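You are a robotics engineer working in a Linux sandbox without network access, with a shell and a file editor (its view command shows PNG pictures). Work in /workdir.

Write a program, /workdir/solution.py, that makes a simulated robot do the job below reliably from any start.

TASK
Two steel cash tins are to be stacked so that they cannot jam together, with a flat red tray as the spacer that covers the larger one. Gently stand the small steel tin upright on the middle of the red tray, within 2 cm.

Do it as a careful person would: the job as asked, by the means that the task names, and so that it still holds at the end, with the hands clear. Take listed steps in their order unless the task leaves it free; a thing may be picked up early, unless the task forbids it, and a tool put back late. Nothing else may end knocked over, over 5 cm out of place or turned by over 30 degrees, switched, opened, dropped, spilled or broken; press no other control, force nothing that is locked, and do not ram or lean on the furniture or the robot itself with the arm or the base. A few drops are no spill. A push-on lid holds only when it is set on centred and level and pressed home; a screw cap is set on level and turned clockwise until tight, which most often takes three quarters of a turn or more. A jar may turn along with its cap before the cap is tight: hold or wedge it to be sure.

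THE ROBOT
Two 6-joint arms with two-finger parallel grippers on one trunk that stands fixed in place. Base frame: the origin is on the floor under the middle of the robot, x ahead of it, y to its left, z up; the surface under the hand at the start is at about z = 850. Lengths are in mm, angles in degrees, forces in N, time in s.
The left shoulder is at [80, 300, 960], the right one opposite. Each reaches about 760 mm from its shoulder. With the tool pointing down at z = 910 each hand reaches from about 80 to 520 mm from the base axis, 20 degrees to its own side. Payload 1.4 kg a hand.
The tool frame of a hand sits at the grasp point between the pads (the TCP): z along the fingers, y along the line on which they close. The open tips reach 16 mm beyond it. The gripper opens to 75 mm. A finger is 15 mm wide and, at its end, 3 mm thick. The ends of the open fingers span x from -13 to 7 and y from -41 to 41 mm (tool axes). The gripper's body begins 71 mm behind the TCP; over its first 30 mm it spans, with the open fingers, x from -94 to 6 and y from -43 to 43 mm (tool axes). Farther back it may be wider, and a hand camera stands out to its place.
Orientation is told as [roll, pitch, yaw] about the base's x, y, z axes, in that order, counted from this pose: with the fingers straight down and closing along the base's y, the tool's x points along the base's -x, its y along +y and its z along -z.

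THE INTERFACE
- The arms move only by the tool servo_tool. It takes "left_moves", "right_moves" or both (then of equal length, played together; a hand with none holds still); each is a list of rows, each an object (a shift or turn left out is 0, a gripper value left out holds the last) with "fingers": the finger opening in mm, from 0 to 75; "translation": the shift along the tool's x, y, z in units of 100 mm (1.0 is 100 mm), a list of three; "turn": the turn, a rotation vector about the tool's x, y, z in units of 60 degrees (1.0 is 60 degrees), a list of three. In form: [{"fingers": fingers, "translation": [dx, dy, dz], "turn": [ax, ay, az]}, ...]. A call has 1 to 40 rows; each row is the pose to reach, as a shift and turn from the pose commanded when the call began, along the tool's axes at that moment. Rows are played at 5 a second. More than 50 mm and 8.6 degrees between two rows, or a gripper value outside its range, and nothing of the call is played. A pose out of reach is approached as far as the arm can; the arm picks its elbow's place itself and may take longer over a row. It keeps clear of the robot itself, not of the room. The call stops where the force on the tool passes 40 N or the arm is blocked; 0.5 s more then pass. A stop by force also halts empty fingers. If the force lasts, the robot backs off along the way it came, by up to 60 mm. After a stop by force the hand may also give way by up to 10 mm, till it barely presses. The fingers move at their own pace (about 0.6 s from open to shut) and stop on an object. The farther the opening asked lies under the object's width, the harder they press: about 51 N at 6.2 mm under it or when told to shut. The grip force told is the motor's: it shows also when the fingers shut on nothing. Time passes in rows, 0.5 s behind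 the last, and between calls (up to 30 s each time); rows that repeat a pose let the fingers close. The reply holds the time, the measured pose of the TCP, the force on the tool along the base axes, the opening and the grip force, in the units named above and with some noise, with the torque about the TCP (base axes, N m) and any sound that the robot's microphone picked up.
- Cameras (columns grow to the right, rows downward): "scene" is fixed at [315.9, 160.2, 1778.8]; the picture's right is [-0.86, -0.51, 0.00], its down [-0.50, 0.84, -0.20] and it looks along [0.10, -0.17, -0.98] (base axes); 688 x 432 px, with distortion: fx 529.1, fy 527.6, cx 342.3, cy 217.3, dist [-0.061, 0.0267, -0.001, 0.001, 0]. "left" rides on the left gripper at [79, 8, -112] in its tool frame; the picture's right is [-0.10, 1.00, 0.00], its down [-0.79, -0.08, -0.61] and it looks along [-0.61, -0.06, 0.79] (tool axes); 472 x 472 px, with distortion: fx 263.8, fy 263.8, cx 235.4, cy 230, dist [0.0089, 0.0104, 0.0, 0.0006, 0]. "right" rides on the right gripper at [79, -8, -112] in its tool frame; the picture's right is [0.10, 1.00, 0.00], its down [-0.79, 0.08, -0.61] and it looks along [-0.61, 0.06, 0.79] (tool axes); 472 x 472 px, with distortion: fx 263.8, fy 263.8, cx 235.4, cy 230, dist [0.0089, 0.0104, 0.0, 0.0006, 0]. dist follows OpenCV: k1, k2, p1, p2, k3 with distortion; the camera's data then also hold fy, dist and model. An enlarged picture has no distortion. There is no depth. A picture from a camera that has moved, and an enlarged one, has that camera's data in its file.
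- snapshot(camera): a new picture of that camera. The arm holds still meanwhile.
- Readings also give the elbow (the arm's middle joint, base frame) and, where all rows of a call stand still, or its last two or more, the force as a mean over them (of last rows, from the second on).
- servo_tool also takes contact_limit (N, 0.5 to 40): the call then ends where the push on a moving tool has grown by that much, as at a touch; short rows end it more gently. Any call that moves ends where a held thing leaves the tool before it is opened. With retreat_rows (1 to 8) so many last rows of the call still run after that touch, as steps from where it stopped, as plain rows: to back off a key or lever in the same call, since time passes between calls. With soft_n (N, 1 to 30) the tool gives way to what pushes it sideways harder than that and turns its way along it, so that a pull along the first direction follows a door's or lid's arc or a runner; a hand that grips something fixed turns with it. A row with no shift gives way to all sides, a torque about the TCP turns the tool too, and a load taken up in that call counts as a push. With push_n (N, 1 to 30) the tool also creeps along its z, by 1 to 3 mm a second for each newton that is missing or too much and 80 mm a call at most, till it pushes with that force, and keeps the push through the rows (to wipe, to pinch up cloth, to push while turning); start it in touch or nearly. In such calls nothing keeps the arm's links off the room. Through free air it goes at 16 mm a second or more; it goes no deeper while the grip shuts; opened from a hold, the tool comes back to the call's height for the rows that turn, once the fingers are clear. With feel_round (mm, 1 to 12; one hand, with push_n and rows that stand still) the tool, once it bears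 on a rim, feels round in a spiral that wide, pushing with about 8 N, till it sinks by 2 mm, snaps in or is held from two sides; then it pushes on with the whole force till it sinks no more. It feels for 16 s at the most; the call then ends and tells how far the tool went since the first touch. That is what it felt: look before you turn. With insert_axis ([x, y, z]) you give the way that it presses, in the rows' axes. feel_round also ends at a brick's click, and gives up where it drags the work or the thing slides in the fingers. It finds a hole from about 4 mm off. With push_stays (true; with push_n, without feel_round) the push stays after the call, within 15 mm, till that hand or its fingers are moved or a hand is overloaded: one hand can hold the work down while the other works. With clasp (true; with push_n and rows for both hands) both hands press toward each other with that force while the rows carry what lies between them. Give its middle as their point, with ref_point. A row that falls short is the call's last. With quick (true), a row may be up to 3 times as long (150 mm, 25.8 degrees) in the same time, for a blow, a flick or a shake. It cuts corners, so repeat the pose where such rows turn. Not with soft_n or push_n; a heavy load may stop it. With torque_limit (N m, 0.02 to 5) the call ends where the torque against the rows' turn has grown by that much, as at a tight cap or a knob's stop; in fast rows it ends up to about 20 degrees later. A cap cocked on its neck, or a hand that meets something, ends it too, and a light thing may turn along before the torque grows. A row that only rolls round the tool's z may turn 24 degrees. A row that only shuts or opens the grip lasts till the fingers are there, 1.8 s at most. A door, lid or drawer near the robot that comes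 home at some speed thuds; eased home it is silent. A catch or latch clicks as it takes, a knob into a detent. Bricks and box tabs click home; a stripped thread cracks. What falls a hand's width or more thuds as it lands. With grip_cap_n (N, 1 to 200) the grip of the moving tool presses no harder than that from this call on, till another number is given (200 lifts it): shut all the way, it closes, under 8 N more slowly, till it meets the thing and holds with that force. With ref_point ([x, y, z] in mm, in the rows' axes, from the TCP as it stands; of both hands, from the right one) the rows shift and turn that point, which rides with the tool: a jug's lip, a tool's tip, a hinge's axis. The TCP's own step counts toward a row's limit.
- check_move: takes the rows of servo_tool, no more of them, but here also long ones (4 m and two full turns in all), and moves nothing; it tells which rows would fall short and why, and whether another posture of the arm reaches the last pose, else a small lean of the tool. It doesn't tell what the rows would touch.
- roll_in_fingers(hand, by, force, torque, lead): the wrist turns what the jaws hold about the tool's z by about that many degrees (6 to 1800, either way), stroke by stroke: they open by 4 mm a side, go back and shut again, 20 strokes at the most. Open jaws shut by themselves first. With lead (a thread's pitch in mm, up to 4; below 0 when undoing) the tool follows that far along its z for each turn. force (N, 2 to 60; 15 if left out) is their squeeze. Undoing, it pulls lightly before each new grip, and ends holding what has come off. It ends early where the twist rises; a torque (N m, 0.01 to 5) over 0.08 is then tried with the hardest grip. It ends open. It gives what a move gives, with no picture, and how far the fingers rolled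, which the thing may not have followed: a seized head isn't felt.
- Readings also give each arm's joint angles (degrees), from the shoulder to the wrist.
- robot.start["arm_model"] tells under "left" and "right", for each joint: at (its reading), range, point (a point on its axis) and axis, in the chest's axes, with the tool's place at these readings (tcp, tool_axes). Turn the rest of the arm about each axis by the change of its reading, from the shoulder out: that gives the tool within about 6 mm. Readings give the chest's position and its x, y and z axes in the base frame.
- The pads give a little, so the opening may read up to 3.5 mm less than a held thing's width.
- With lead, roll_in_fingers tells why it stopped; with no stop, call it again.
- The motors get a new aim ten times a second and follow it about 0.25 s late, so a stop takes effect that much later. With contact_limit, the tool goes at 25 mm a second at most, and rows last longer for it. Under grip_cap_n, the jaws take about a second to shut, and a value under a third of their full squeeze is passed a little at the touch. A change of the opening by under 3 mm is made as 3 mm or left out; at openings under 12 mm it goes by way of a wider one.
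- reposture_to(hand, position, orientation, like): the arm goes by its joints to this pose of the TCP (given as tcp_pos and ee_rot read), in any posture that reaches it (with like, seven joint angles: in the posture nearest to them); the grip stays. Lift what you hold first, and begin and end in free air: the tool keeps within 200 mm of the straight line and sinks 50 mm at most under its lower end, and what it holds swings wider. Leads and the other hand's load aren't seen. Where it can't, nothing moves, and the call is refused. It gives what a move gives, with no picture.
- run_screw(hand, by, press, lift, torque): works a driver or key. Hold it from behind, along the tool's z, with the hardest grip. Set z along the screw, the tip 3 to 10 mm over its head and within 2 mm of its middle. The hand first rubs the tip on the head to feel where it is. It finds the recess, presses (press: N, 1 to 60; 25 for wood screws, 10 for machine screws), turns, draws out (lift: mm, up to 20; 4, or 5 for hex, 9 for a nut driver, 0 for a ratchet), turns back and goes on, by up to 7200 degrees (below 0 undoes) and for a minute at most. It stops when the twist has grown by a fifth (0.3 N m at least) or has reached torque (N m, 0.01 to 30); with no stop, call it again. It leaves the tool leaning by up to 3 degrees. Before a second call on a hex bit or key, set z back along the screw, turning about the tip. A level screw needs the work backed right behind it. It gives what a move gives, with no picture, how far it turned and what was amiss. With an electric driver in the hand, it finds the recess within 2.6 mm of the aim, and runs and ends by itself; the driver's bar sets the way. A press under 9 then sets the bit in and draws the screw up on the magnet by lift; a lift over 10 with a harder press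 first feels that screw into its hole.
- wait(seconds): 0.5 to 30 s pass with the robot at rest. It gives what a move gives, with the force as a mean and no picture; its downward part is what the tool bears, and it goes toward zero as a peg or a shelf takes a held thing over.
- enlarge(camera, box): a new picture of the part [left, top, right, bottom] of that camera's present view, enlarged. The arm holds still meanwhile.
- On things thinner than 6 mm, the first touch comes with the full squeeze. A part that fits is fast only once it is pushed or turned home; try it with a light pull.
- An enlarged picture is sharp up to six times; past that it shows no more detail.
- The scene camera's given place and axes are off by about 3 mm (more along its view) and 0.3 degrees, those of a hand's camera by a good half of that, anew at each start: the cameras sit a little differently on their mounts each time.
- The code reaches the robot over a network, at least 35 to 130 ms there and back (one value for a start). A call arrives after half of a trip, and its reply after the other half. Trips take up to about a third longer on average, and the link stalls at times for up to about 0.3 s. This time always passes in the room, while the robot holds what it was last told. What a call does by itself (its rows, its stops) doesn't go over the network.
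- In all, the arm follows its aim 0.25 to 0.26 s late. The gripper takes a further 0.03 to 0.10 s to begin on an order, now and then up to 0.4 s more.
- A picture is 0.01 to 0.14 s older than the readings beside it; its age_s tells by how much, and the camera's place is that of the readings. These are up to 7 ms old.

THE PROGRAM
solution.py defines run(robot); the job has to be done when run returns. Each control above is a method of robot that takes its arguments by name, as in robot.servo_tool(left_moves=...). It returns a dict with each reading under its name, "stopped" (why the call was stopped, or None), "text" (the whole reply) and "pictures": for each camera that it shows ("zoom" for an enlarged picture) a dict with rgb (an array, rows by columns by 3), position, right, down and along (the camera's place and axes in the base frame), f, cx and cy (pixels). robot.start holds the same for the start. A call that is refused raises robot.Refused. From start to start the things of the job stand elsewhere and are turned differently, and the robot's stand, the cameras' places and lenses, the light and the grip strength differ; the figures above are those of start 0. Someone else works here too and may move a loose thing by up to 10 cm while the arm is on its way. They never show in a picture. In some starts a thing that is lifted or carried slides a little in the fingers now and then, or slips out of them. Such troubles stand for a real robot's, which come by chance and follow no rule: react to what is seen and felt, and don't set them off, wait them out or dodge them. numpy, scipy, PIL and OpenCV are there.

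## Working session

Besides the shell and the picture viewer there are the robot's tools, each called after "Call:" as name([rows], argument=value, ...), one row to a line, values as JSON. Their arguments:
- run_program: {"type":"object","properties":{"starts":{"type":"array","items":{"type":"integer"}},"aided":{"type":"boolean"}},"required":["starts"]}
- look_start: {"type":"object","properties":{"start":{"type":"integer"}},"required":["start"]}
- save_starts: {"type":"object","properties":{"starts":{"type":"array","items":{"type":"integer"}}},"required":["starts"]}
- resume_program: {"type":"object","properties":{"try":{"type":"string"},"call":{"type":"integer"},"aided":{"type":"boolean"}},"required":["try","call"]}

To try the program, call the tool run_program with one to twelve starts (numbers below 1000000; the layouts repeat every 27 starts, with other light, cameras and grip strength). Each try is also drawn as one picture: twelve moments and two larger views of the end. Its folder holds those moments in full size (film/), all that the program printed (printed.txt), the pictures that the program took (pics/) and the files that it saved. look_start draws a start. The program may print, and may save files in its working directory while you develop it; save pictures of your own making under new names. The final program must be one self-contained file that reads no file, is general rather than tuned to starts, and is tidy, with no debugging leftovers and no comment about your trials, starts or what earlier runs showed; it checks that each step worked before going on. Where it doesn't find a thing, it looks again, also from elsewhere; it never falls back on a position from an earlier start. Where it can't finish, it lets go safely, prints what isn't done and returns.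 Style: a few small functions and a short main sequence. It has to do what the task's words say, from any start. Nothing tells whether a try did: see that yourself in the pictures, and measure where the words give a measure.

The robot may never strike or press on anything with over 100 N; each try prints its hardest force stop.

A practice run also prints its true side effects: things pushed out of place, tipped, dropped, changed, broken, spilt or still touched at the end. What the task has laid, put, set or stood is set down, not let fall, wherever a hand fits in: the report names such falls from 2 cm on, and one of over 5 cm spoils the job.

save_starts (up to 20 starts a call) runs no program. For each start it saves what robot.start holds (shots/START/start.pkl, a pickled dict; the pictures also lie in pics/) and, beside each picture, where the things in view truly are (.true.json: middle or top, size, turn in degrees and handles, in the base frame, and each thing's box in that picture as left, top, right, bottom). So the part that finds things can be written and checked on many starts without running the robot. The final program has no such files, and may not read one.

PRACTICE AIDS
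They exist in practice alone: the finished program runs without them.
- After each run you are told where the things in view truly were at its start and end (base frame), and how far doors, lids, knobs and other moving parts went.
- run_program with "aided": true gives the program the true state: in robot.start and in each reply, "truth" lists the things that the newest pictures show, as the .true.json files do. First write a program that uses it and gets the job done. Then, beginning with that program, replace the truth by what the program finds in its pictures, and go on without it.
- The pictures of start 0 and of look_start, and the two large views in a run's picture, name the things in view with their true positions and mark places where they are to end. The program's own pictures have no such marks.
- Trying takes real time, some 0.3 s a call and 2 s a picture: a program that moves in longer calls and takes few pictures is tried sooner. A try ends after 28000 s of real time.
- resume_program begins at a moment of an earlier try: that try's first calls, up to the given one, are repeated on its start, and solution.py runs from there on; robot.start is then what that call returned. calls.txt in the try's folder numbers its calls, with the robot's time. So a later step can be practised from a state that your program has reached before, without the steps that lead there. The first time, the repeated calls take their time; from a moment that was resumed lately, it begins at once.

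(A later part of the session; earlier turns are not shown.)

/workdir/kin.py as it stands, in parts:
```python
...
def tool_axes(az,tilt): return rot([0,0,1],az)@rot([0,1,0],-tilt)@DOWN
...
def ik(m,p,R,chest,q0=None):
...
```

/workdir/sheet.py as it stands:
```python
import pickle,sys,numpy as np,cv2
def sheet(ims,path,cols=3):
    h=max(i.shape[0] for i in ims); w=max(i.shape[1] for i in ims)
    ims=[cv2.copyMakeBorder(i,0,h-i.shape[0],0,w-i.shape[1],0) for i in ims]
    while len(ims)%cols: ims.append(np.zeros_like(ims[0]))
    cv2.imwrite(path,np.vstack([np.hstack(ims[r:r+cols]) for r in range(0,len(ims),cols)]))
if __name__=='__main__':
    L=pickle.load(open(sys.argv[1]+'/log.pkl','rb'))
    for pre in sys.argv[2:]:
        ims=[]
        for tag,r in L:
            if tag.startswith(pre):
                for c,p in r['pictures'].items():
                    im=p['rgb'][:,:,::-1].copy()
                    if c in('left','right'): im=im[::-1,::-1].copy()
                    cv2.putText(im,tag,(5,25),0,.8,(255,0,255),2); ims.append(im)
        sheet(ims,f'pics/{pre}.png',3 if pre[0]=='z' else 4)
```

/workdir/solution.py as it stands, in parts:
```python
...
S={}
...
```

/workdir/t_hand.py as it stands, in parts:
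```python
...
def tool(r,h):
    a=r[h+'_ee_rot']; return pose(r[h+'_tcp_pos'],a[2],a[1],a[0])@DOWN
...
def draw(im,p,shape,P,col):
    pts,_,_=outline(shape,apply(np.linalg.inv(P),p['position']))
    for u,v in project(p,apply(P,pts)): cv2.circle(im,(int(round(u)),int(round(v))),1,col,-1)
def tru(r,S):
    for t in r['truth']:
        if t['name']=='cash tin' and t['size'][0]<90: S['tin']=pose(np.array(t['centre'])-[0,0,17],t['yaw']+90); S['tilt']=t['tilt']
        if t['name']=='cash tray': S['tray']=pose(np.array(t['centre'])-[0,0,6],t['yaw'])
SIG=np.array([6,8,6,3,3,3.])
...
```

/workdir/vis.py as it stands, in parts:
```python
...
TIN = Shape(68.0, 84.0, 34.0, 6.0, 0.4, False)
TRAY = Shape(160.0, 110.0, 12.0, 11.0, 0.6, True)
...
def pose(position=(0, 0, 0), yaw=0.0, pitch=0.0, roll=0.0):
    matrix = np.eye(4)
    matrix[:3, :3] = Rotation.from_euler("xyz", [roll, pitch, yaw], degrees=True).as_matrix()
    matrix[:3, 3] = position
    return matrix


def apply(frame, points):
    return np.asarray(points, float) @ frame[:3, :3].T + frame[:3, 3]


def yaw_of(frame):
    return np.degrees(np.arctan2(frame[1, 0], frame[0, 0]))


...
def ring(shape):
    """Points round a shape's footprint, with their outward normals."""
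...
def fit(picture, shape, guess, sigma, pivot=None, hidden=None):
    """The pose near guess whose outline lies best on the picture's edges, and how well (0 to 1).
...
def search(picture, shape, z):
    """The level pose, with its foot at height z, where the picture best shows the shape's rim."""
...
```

View /workdir/pics/a.png

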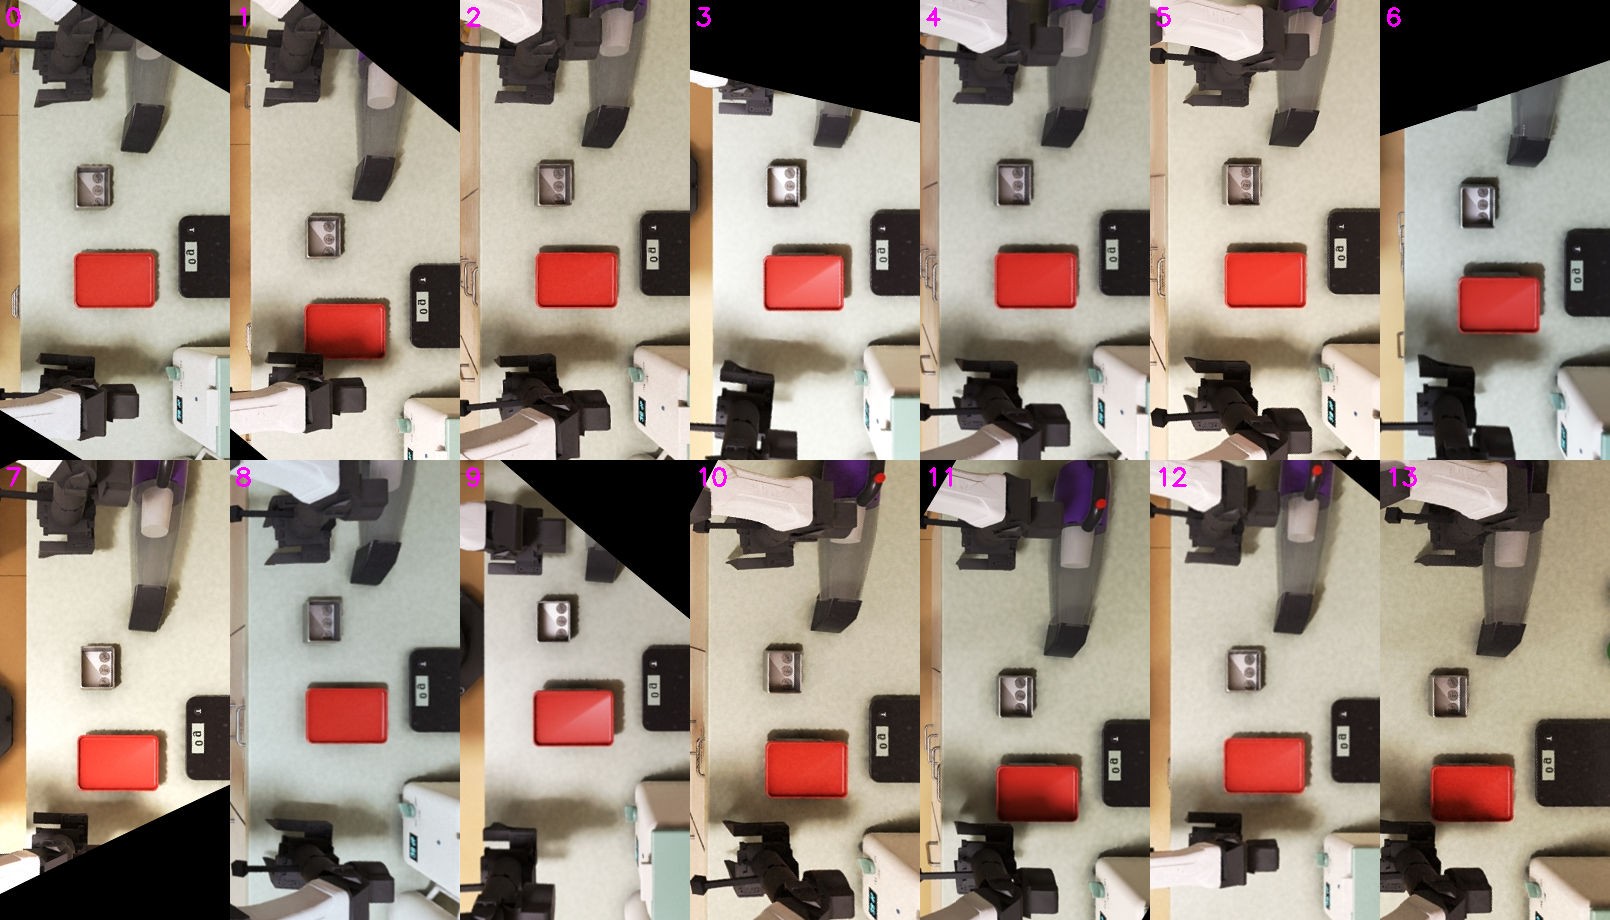

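```bash
cd /workdir && python t_hand.py >/dev/null && cp pics/b.png pics/b2.png
```

```text
(no output)
```

View /workdir/pics/b2.png

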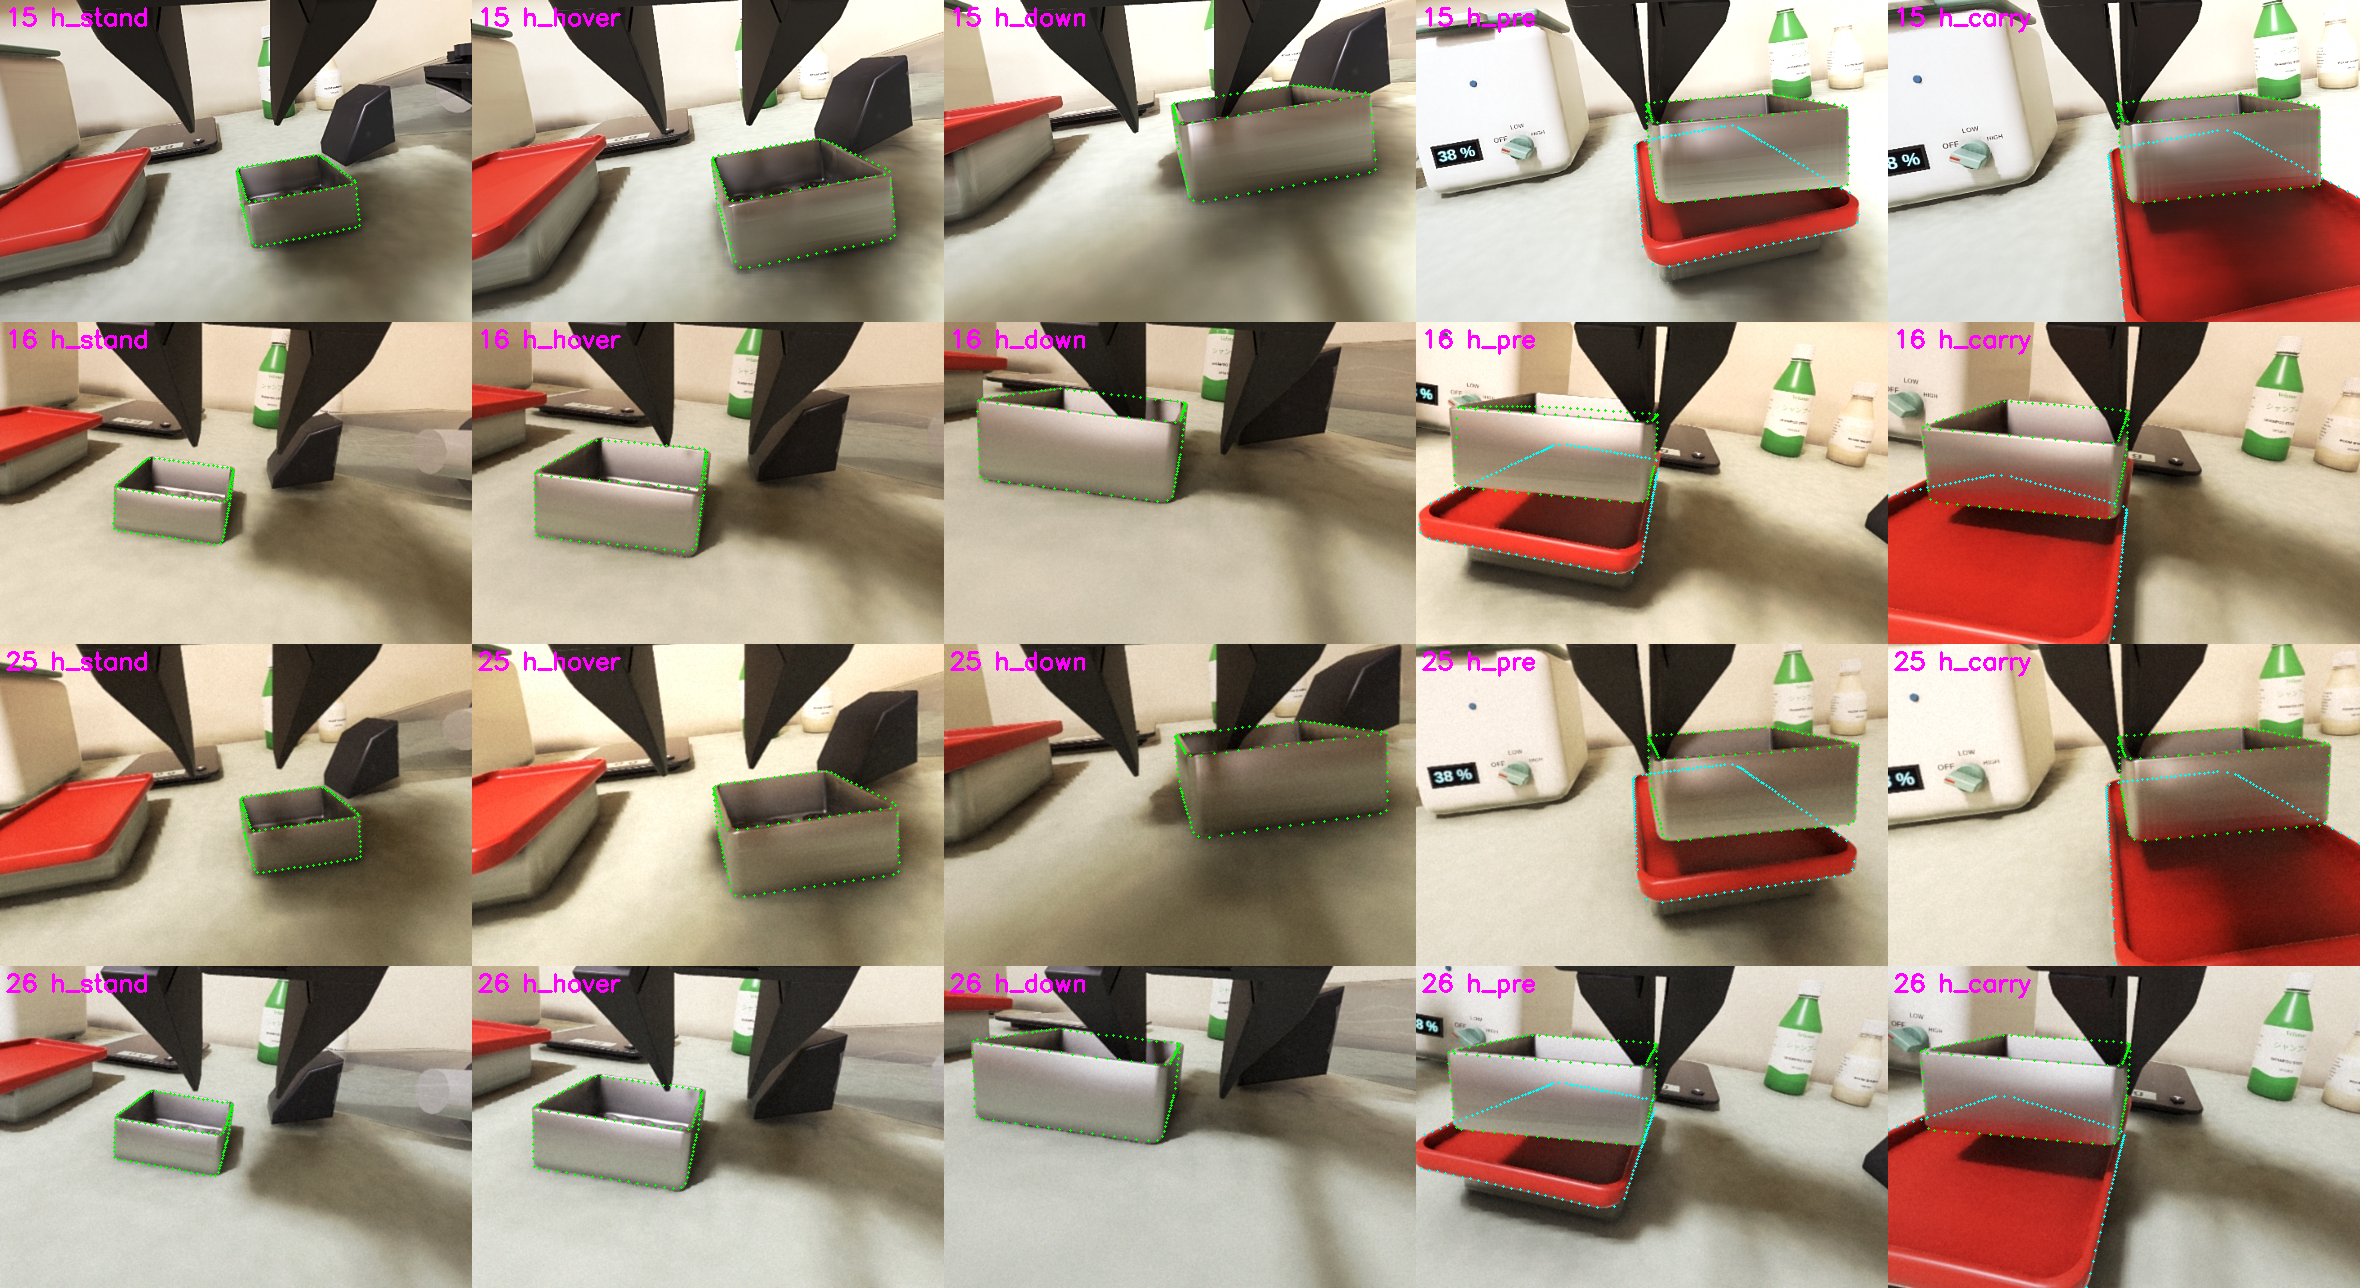

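```bash
cd /workdir && cat > t_chain.py <<'E'
import pickle,glob,sys,time,numpy as np,cv2
from vis import *
from t_hand import *
f=ring(TIN)[0]; BOX=np.vstack([f,f+[0,0,34]])
rng=np.random.default_rng(1)
for d in sorted(glob.glob('runs/004_*')):
    if d.endswith('t3'): continue
    L=pickle.load(open(d+'/log.pkl','rb')); S={}; tru(L[0][1],S); out=[d[14:]]
    for i,(tag,r) in enumerate(L):
        if not tag.startswith('h_'): continue
        h,p=list(r['pictures'].items())[0]; T=tool(L[i-1][1],h); tru(r,S)
        if tag=='h_stand': P,sc=fit(p,TIN,S['tin'],SIG,T[:3,3])
        if tag in('h_hover','h_down'): P,sc=fit(p,TIN,P,np.array([3,4,3,1.5,1.5,1.5]),T[:3,3]); H=np.linalg.inv(T)@P
        if tag in('h_pre','h_carry','h_lower'):
            P,sc=fit(p,TIN,T@H,np.array([3,3,3,3,4,2.]),T[:3,3]); H=np.linalg.inv(T)@P
            if tag=='h_pre': Y,sy=fit(p,TRAY,S['tray'],SIG,T[:3,3],apply(P,BOX))
            else: Y,sy=fit(p,TRAY,Y,np.array([3,4,1.5,.7,.7,.7]),T[:3,3],apply(P,BOX))
            rel=np.linalg.inv(Y)@P; trel=np.linalg.inv(S['tray'])@S['tin']
            out.append('%s %.2f %.2f %s t%.0f/%s'%(tag[2:4],sc,sy,apply(rel,[0,0,17])-apply(trel,[0,0,17]),np.degrees(np.arccos(rel[2,2])),S['tilt']))
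    print(*out,sep=' | ')
E
python t_chain.py
cat > t_neg.py <<'E'
import pickle,glob,sys,time,numpy as np,cv2
from vis import *
from t_hand import *
rng=np.random.default_rng(1)
for d in sorted(glob.glob('runs/004_*')):
    L=pickle.load(open(d+'/log.pkl','rb')); S={}; tru(L[0][1],S); out=[d[14:]]
    for i,(tag,r) in enumerate(L):
        if tag!='h_stand': continue
        h,p=list(r['pictures'].items())[0]; T=tool(L[i-1][1],h); tru(r,S)
        P0,sc=fit(p,TIN,S['tin'],SIG,T[:3,3])
        for dist in (8,8,15,15,25,25,40,40,60,90):
            a=rng.uniform(0,7); G=S['tin']@pose([dist*np.cos(a),dist*np.sin(a),0],rng.normal()*4)
            P,sc=fit(p,TIN,G,SIG,T[:3,3]); out.append('%d:%.2f/%.0f'%(dist,sc,np.linalg.norm((P-P0)[:3,3])))
    print(*out,sep='  ')
E
python t_neg.py
```

```text
1 | pr 0.73 0.86 [-1.7 -0.   0.2] t3/3 | ca 0.69 0.89 [-0.1 -0.7  0.5] t1/2 | lo 0.69 0.88 [ 0.2 -0.2  0.8] t1/2 | lo 0.67 0.87 [0.1 0.  0.8] t1/0
10 | pr 0.73 0.86 [-2.2 -0.6  0.9] t5/5 | ca 0.65 0.84 [-1.6 -0.2  1.1] t4/4 | lo 0.70 0.85 [-1.1 -0.   0.2] t3/3 | lo 0.65 0.82 [-1.1 -0.6  0.4] t3/2
12 | pr 0.67 0.84 [-2.2 -0.9  0.3] t1/1 | ca 0.68 0.89 [-1.7 -0.5  0.5] t7/6 | lo 0.62 0.62 [-2.2  0.3  1.2] t5/4 | lo 0.64 0.86 [ 1.8 -0.1 -0.2] t6/4
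13 | pr 0.62 0.82 [-1.8 -0.8  0.9] t2/2 | ca 0.64 0.88 [-0.2 -1.   0.1] t2/2 | lo 0.71 0.79 [-0.3  0.2  0.8] t2/2 | lo 0.72 0.82 [0.3 0.4 0.8] t3/2
15 | pr 0.70 0.87 [-1.  -1.5  0.5] t6/6 | ca 0.71 0.86 [-1.8 -0.1  0.4] t5/6 | lo 0.74 0.87 [-0.4  0.   0.3] t5/5 | lo 0.69 0.86 [ 0.5 -1.   0.2] t3/3
16 | pr 0.76 0.83 [-0.7 -0.1 -0.2] t4/4 | ca 0.70 0.50 [ 2.4  1.7 -0.3] t7/5 | lo 0.72 0.67 [ 0.5  1.1 -1. ] t8/5 | lo 0.74 0.83 [-1.5 -0.2  0.3] t8/6
25 | pr 0.67 0.84 [-1.3 -1.3  0.9] t3/3 | ca 0.69 0.87 [-2.2 -0.7  0.3] t3/2 | lo 0.69 0.78 [-2.7 -0.4  2.5] t3/2 | lo 0.68 0.80 [-1.9 -0.   0.9] t1/1
26 | pr 0.66 0.85 [-2.4  2.2  0.3] t8/5 | ca 0.71 0.64 [0.9 2.6 1.6] t9/5 | lo 0.67 0.82 [2.9 2.3 1.8] t8/5 | lo 0.72 0.78 [1.9 0.2 1.7] t9/4
7 | pr 0.73 0.85 [-2.3  0.1  0.6] t2/2 | ca 0.67 0.89 [ 1.1 -0.9  0.5] t2/2 | lo 0.73 0.83 [-0.2  0.1  0.2] t2/2 | lo 0.67 0.85 [ 0.9 -0.1  0. ] t2/2
8 | pr 0.66 0.82 [ 1.1  1.8 -1.4] t4/4 | ca 0.64 0.83 [ 4.5  2.2 -0.5] t3/4 | lo 0.66 0.79 [ 3.5  3.6 -1.8] t3/4 | lo 0.67 0.82 [ 3.   3.1 -0.9] t4/4
9 | pr 0.69 0.82 [-0.2  2.2 -0.2] t3/3 | ca 0.66 0.80 [ 7.1  1.9 -0.1] t3/3 | lo 0.72 0.78 [ 0.5 -0.2 -0.7] t4/3 | lo 0.71 0.79 [ 1.   0.3 -0.5] t4/2
1  8:0.76/3  8:0.77/2  15:0.77/3  15:0.76/2  25:0.73/3  25:0.71/6  40:0.72/5  40:0.78/4  60:0.65/11  90:0.27/88
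10  8:0.70/1  8:0.64/2  15:0.63/3  15:0.64/2  25:0.66/0  25:0.63/6  40:0.68/10  40:0.62/4  60:0.55/12  90:0.47/47
12  8:0.63/1  8:0.58/8  15:0.61/2  15:0.62/1  25:0.66/1  25:0.58/9  40:0.51/29  40:0.53/21  60:0.46/38  90:0.24/69
13  8:0.67/0  8:0.67/2  15:0.65/3  15:0.69/1  25:0.63/13  25:0.61/7  40:0.57/5  40:0.51/30  60:0.45/38  90:0.48/69
15  8:0.72/1  8:0.71/1  15:0.69/3  15:0.72/0  25:0.67/4  25:0.71/2  40:0.62/12  40:0.62/6  60:0.66/6  90:0.25/86
16  8:0.76/1  8:0.76/1  15:0.76/0  15:0.79/1  25:0.78/1  25:0.69/1  40:0.69/3  40:0.70/3  60:0.32/37  90:0.32/80
25  8:0.70/1  8:0.74/2  15:0.67/4  15:0.72/2  25:0.62/5  25:0.75/2  40:0.62/15  40:0.61/13  60:0.46/41  90:0.43/47
26  8:0.73/3  8:0.78/1  15:0.77/1  15:0.74/3  25:0.77/2  25:0.77/1  40:0.68/14  40:0.66/3  60:0.54/29  90:0.62/54
3  8:0.73/1  8:0.74/2  15:0.76/10  15:0.75/1  25:0.62/5  25:0.65/2  40:0.62/5  40:0.66/2  60:0.61/4  90:0.23/100
7  8:0.71/1  8:0.66/1  15:0.65/1  15:0.69/2  25:0.67/3  25:0.63/4  40:0.55/11  40:0.58/4  60:0.61/6  90:0.45/55
8  8:0.76/3  8:0.74/1  15:0.77/1  15:0.76/3  25:0.68/1  25:0.68/1  40:0.75/7  40:0.80/2  60:0.35/91  90:0.37/132
9  8:0.80/1  8:0.80/0  15:0.74/2  15:0.77/1  25:0.74/0  25:0.70/6  40:0.81/0  40:0.61/10  60:0.60/4  90:0.48/67
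```

```bash
cd /workdir && cat > t_zoom.py <<'E'
import pickle,glob,sys,time,numpy as np,cv2
from vis import *
from t_hand import *
f=ring(TIN)[0]; BOX=np.vstack([f,f+[0,0,34]]); SS=np.array([5,5,.5,.2,.2,3])
ims=[]
for d in sorted(glob.glob('runs/004_*')):
    L=pickle.load(open(d+'/log.pkl','rb')); S={}; tru(L[0][1],S); out=[d[14:]]; D=dict(L)
    p=D['start']['pictures']['scene']; z=D['z_tin']['pictures']['zoom']
    _,G,_=search(p,TIN,850); P,sc=fit(z,TIN,G,SS); out.append('%.2f %s %.0f'%(sc,(P-S['tin'])[:2,3],yaw_of(P)))
    im=z['rgb'][:,:,::-1].copy(); draw(im,z,TIN,P,(0,255,0)); ims.append(im[60:380,180:500])
    tru(D['s_end'],S); p=D['s_end']['pictures']['scene']; z=D['z_end']['pictures']['zoom']
    s1,G,_=search(p,TRAY,884); Y,sy=fit(z,TRAY,G,SS)
    s2,G,_=search(p,TIN,888); P,sc=fit(z,TIN,G,SS)
    rel=np.linalg.inv(Y)@P; trel=np.linalg.inv(S['tray'])@S['tin']
    out.append('search %.2f %.2f fit %.2f %.2f rel %s true %s'%(s1**.25,s2**.25,sy,sc,rel[:2,3],trel[:3,3]))
    im=z['rgb'][:,:,::-1].copy(); draw(im,z,TIN,P,(0,255,0)); draw(im,z,TRAY,Y,(255,255,0)); ims.append(im[60:380,180:500])
    print(*out,sep=' | ')
sheet(ims,'pics/a.png',6)
E
python t_zoom.py; cat runs/004_start1/pics/001_zoom.json; grep -n enlarge runs/004_start1/calls.txt
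```

```text
1 | 0.65 [-2.6  1.5] 0 | search 0.91 1.02 fit 0.81 0.92 rel [ 3.3 -2.3] true [ 4. -2.  4.]
10 | 0.83 [-1.6  3.1] 0 | search 0.70 0.86 fit 0.89 0.82 rel [ 0.9 -0.8] true [2. 0. 4.]
12 | 0.93 [-3.9 -0.2] 0 | search 0.86 0.99 fit 0.73 0.88 rel [6.2 0.8] true [6. 2. 4.]
13 | 0.71 [-1.7  2. ] 1 | search 0.68 0.84 fit 0.87 0.86 rel [1.2 0.5] true [2. 1. 4.]
15 | 0.77 [0.4 1.8] -0 | search 0.88 0.99 fit 0.83 0.85 rel [ 1.6 -1.1] true [ 2. -1.  4.]
16 | 0.57 [-4.3  7.7] -0 | search 0.88 1.01 fit 0.74 0.78 rel [ 8.8 -2.2] true [ 9. -3.  4.]
25 | 0.62 [ 0.7 -1.6] -0 | search 0.95 0.99 fit 0.69 0.85 rel [0.8 0.5] true [1. 0. 4.]
26 | 0.78 [-2.3 -1.4] 1 | search 0.76 1.00 fit 0.60 0.74 rel [ 2.2 -9. ] true [  2. -10.   8.]
3 | 0.83 [-3.5  2.6] -1 | search 0.92 0.70 fit 0.85 0.00 rel [  50.7 -312.8] true [ -42. -194.  -34.]
7 | 0.92 [ 3.6 -6.9] 0 | search 0.91 1.00 fit 0.35 0.82 rel [ 1.3 -1.3] true [ 3. -3.  4.]
8 | 0.68 [-1.9  0.5] 0 | search 0.70 0.93 fit 0.60 0.75 rel [-1.4  8.7] true [-1.2  9.   4. ]
9 | 0.80 [-3.   2.3] -1 | search 0.78 0.96 fit 0.87 0.74 rel [5.1 0.7] true [5. 2. 4.]
{"position": [336.9, 175.4, 1779.2], "right": [-0.7743, -0.6329, 0.0], "down": [-0.6227, 0.7618, -0.1788], "along": [0.1132, -0.1385, -0.9839], "f": 1953.0, "cx": 406.5, "cy": 365.7, "age_s": 0.034}1:1 0.1 s enlarge
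34:34 34.5 s enlarge
```

View /workdir/pics/a.png

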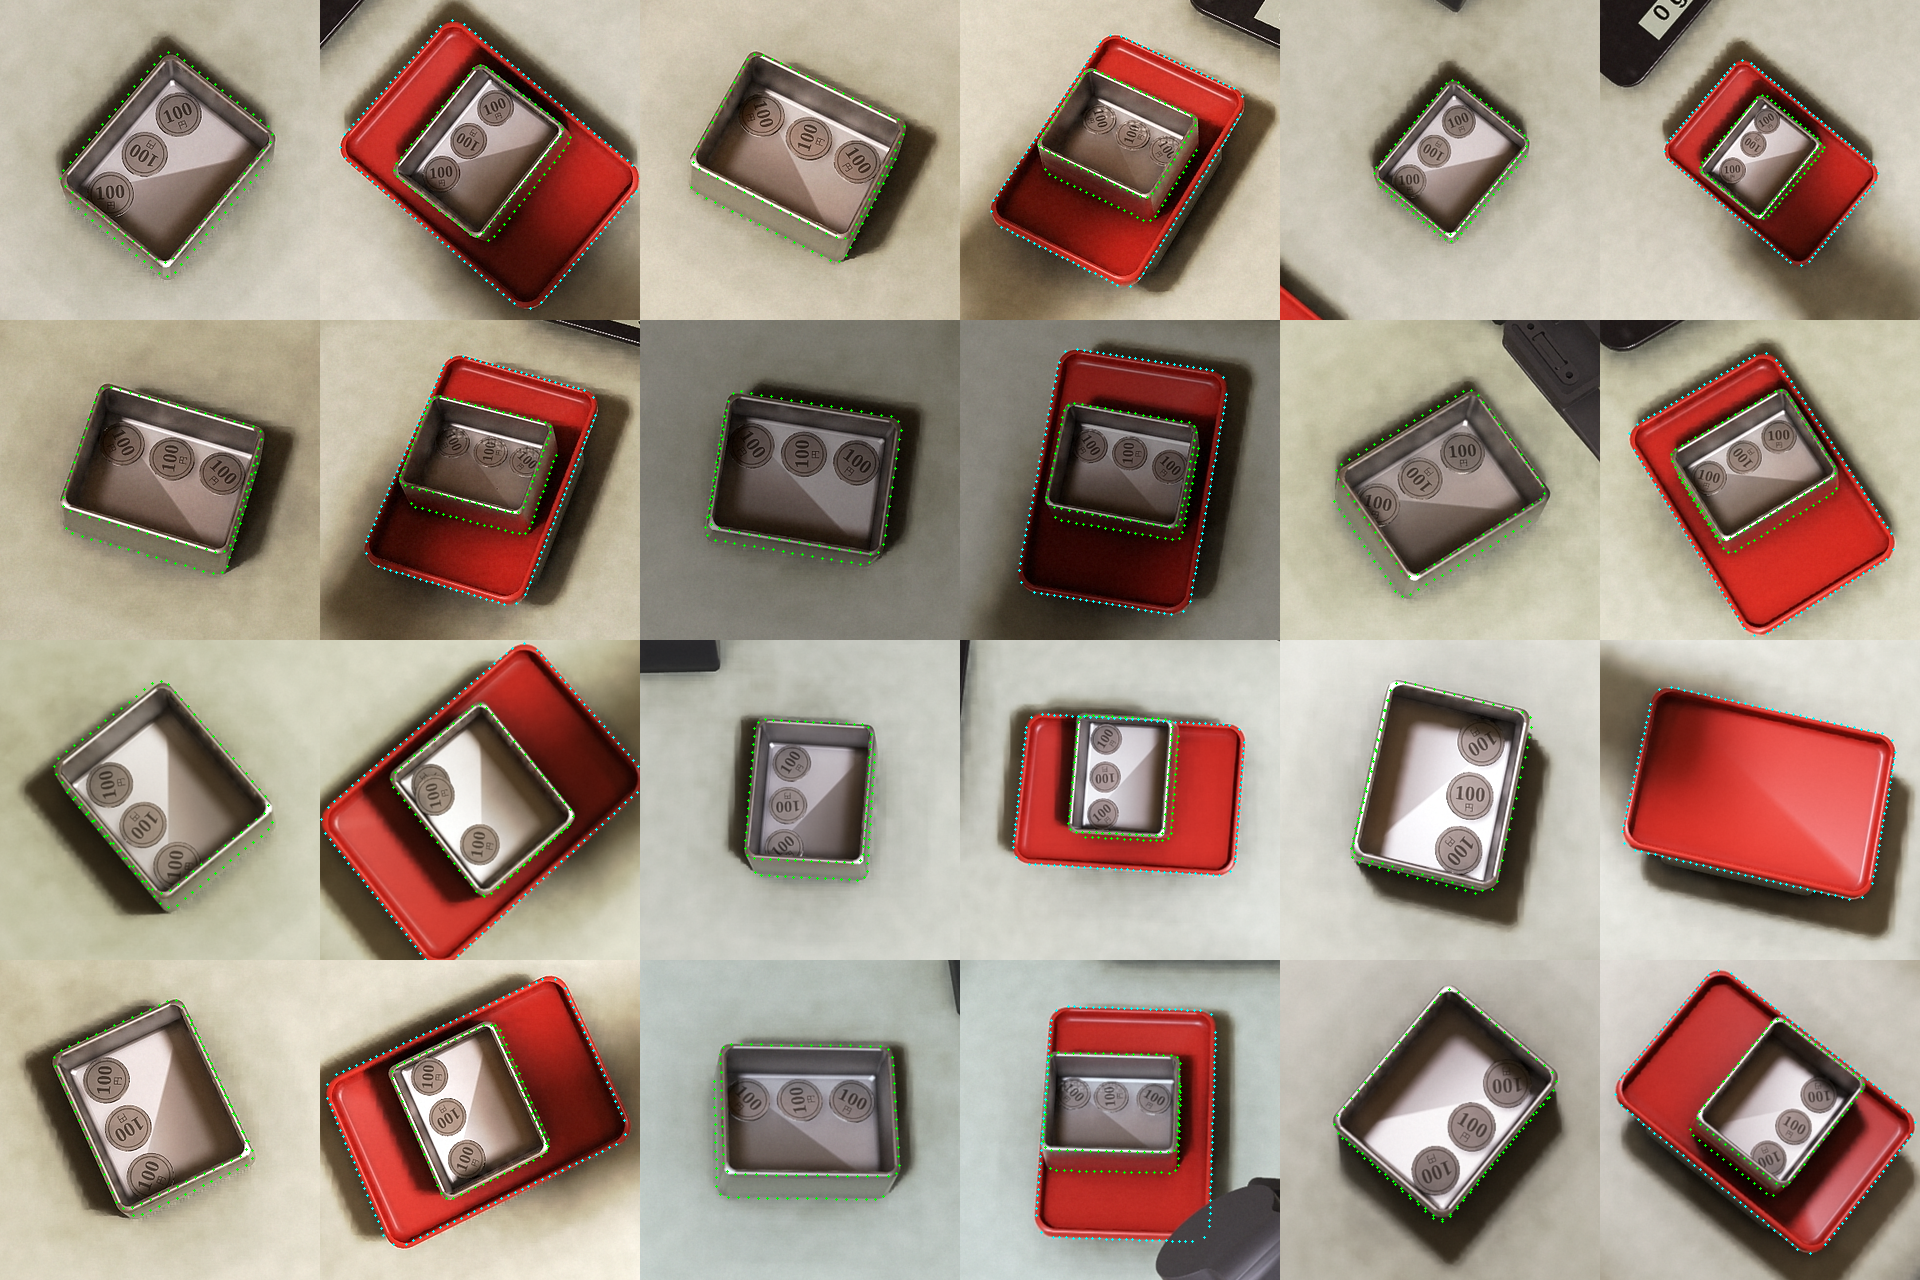

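```bash
cd /workdir && cat > t_reach.py <<'E'
from kin import *
s=pickle.load(open('shots/0/start.pkl','rb')); ch=np.array(s['chest position']); m=s['arm_model']['left']
np.set_printoptions(precision=0,suppress=True,linewidth=200)
print(m['range']); print(np.array(m['point']), m['tcp'])
for tilt,az in((45,0),(37,0),(55,0),(45,-30),(45,30),(45,-60),(45,60)):
    out=[]
    for y in (300,100,0,-50,-100,-150,-200,-250,-300):
        ok=[x for x in range(280,800,20) if ik(m,np.array([x,y,880.]),tool_axes(az,tilt),ch)[1]<1]
        out.append(f'{y}:{ok[0]}-{ok[-1]}' if ok else f'{y}:-')
    print(tilt,az,*out)
for p,t in(((330,330,1000),45),((330,330,1000),0),((330,150,1000),0),((300,330,980),20)):
    print(p,t,ik(m,np.array(p,float),tool_axes(0,t),ch))
E
python t_reach.py
```

```text
[[-148.0, 173.0], [-88.0, 118.0], [0.0, 0.0], [2.0, 175.0], [-88.0, 88.0], [2.0, 178.0], [-118.0, 118.0]]
[[ 60. 300. -41.]
 [ 80. 300.   0.]
 [ 80. 300.   0.]
 [198. 301. 236.]
 [441. 302. 166.]
 [481. 302.  92.]
 [441. 301.  57.]] [398.2, 300.3, -74.4]
45 0 300:280-720 100:280-680 0:280-620 -50:280-580 -100:280-540 -150:280-460 -200:280-360 -250:- -300:-
37 0 300:280-680 100:280-640 0:280-580 -50:280-540 -100:280-500 -150:280-420 -200:280-300 -250:- -300:-
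55 0 300:280-760 100:280-720 0:280-660 -50:280-620 -100:280-580 -150:280-520 -200:280-420 -250:- -300:-
45 -30 300:280-700 100:280-680 0:280-640 -50:280-620 -100:280-580 -150:280-540 -200:280-480 -250:280-380 -300:-
45 30 300:280-700 100:280-620 0:280-540 -50:280-480 -100:280-400 -150:- -200:- -250:- -300:-
45 -60 300:280-640 100:280-640 0:280-620 -50:280-600 -100:280-560 -150:280-520 -200:280-480 -250:280-420 -300:280-320
45 60 300:280-640 100:340-520 0:- -50:- -100:- -150:- -200:- -250:- -300:-
(330, 330, 1000) 45 (array([ -9., -32.,   0., 132.,  35.,  83.,  -7.]), np.float64(1.7306353643323834e-13))
(330, 330, 1000) 0 (array([-5., 10.,  0., 90., 81., 90., -5.]), np.float64(1.4916880652964435e-13))
(330, 150, 1000) 0 (array([26., 17.,  0., 80., 83., 90., 26.]), np.float64(9.216051686050933e-14))
(300, 330, 980) 20 (array([ -8., -16.,   0., 118.,  58.,  87.,  -7.]), np.float64(7.135244554232619e-14))
```

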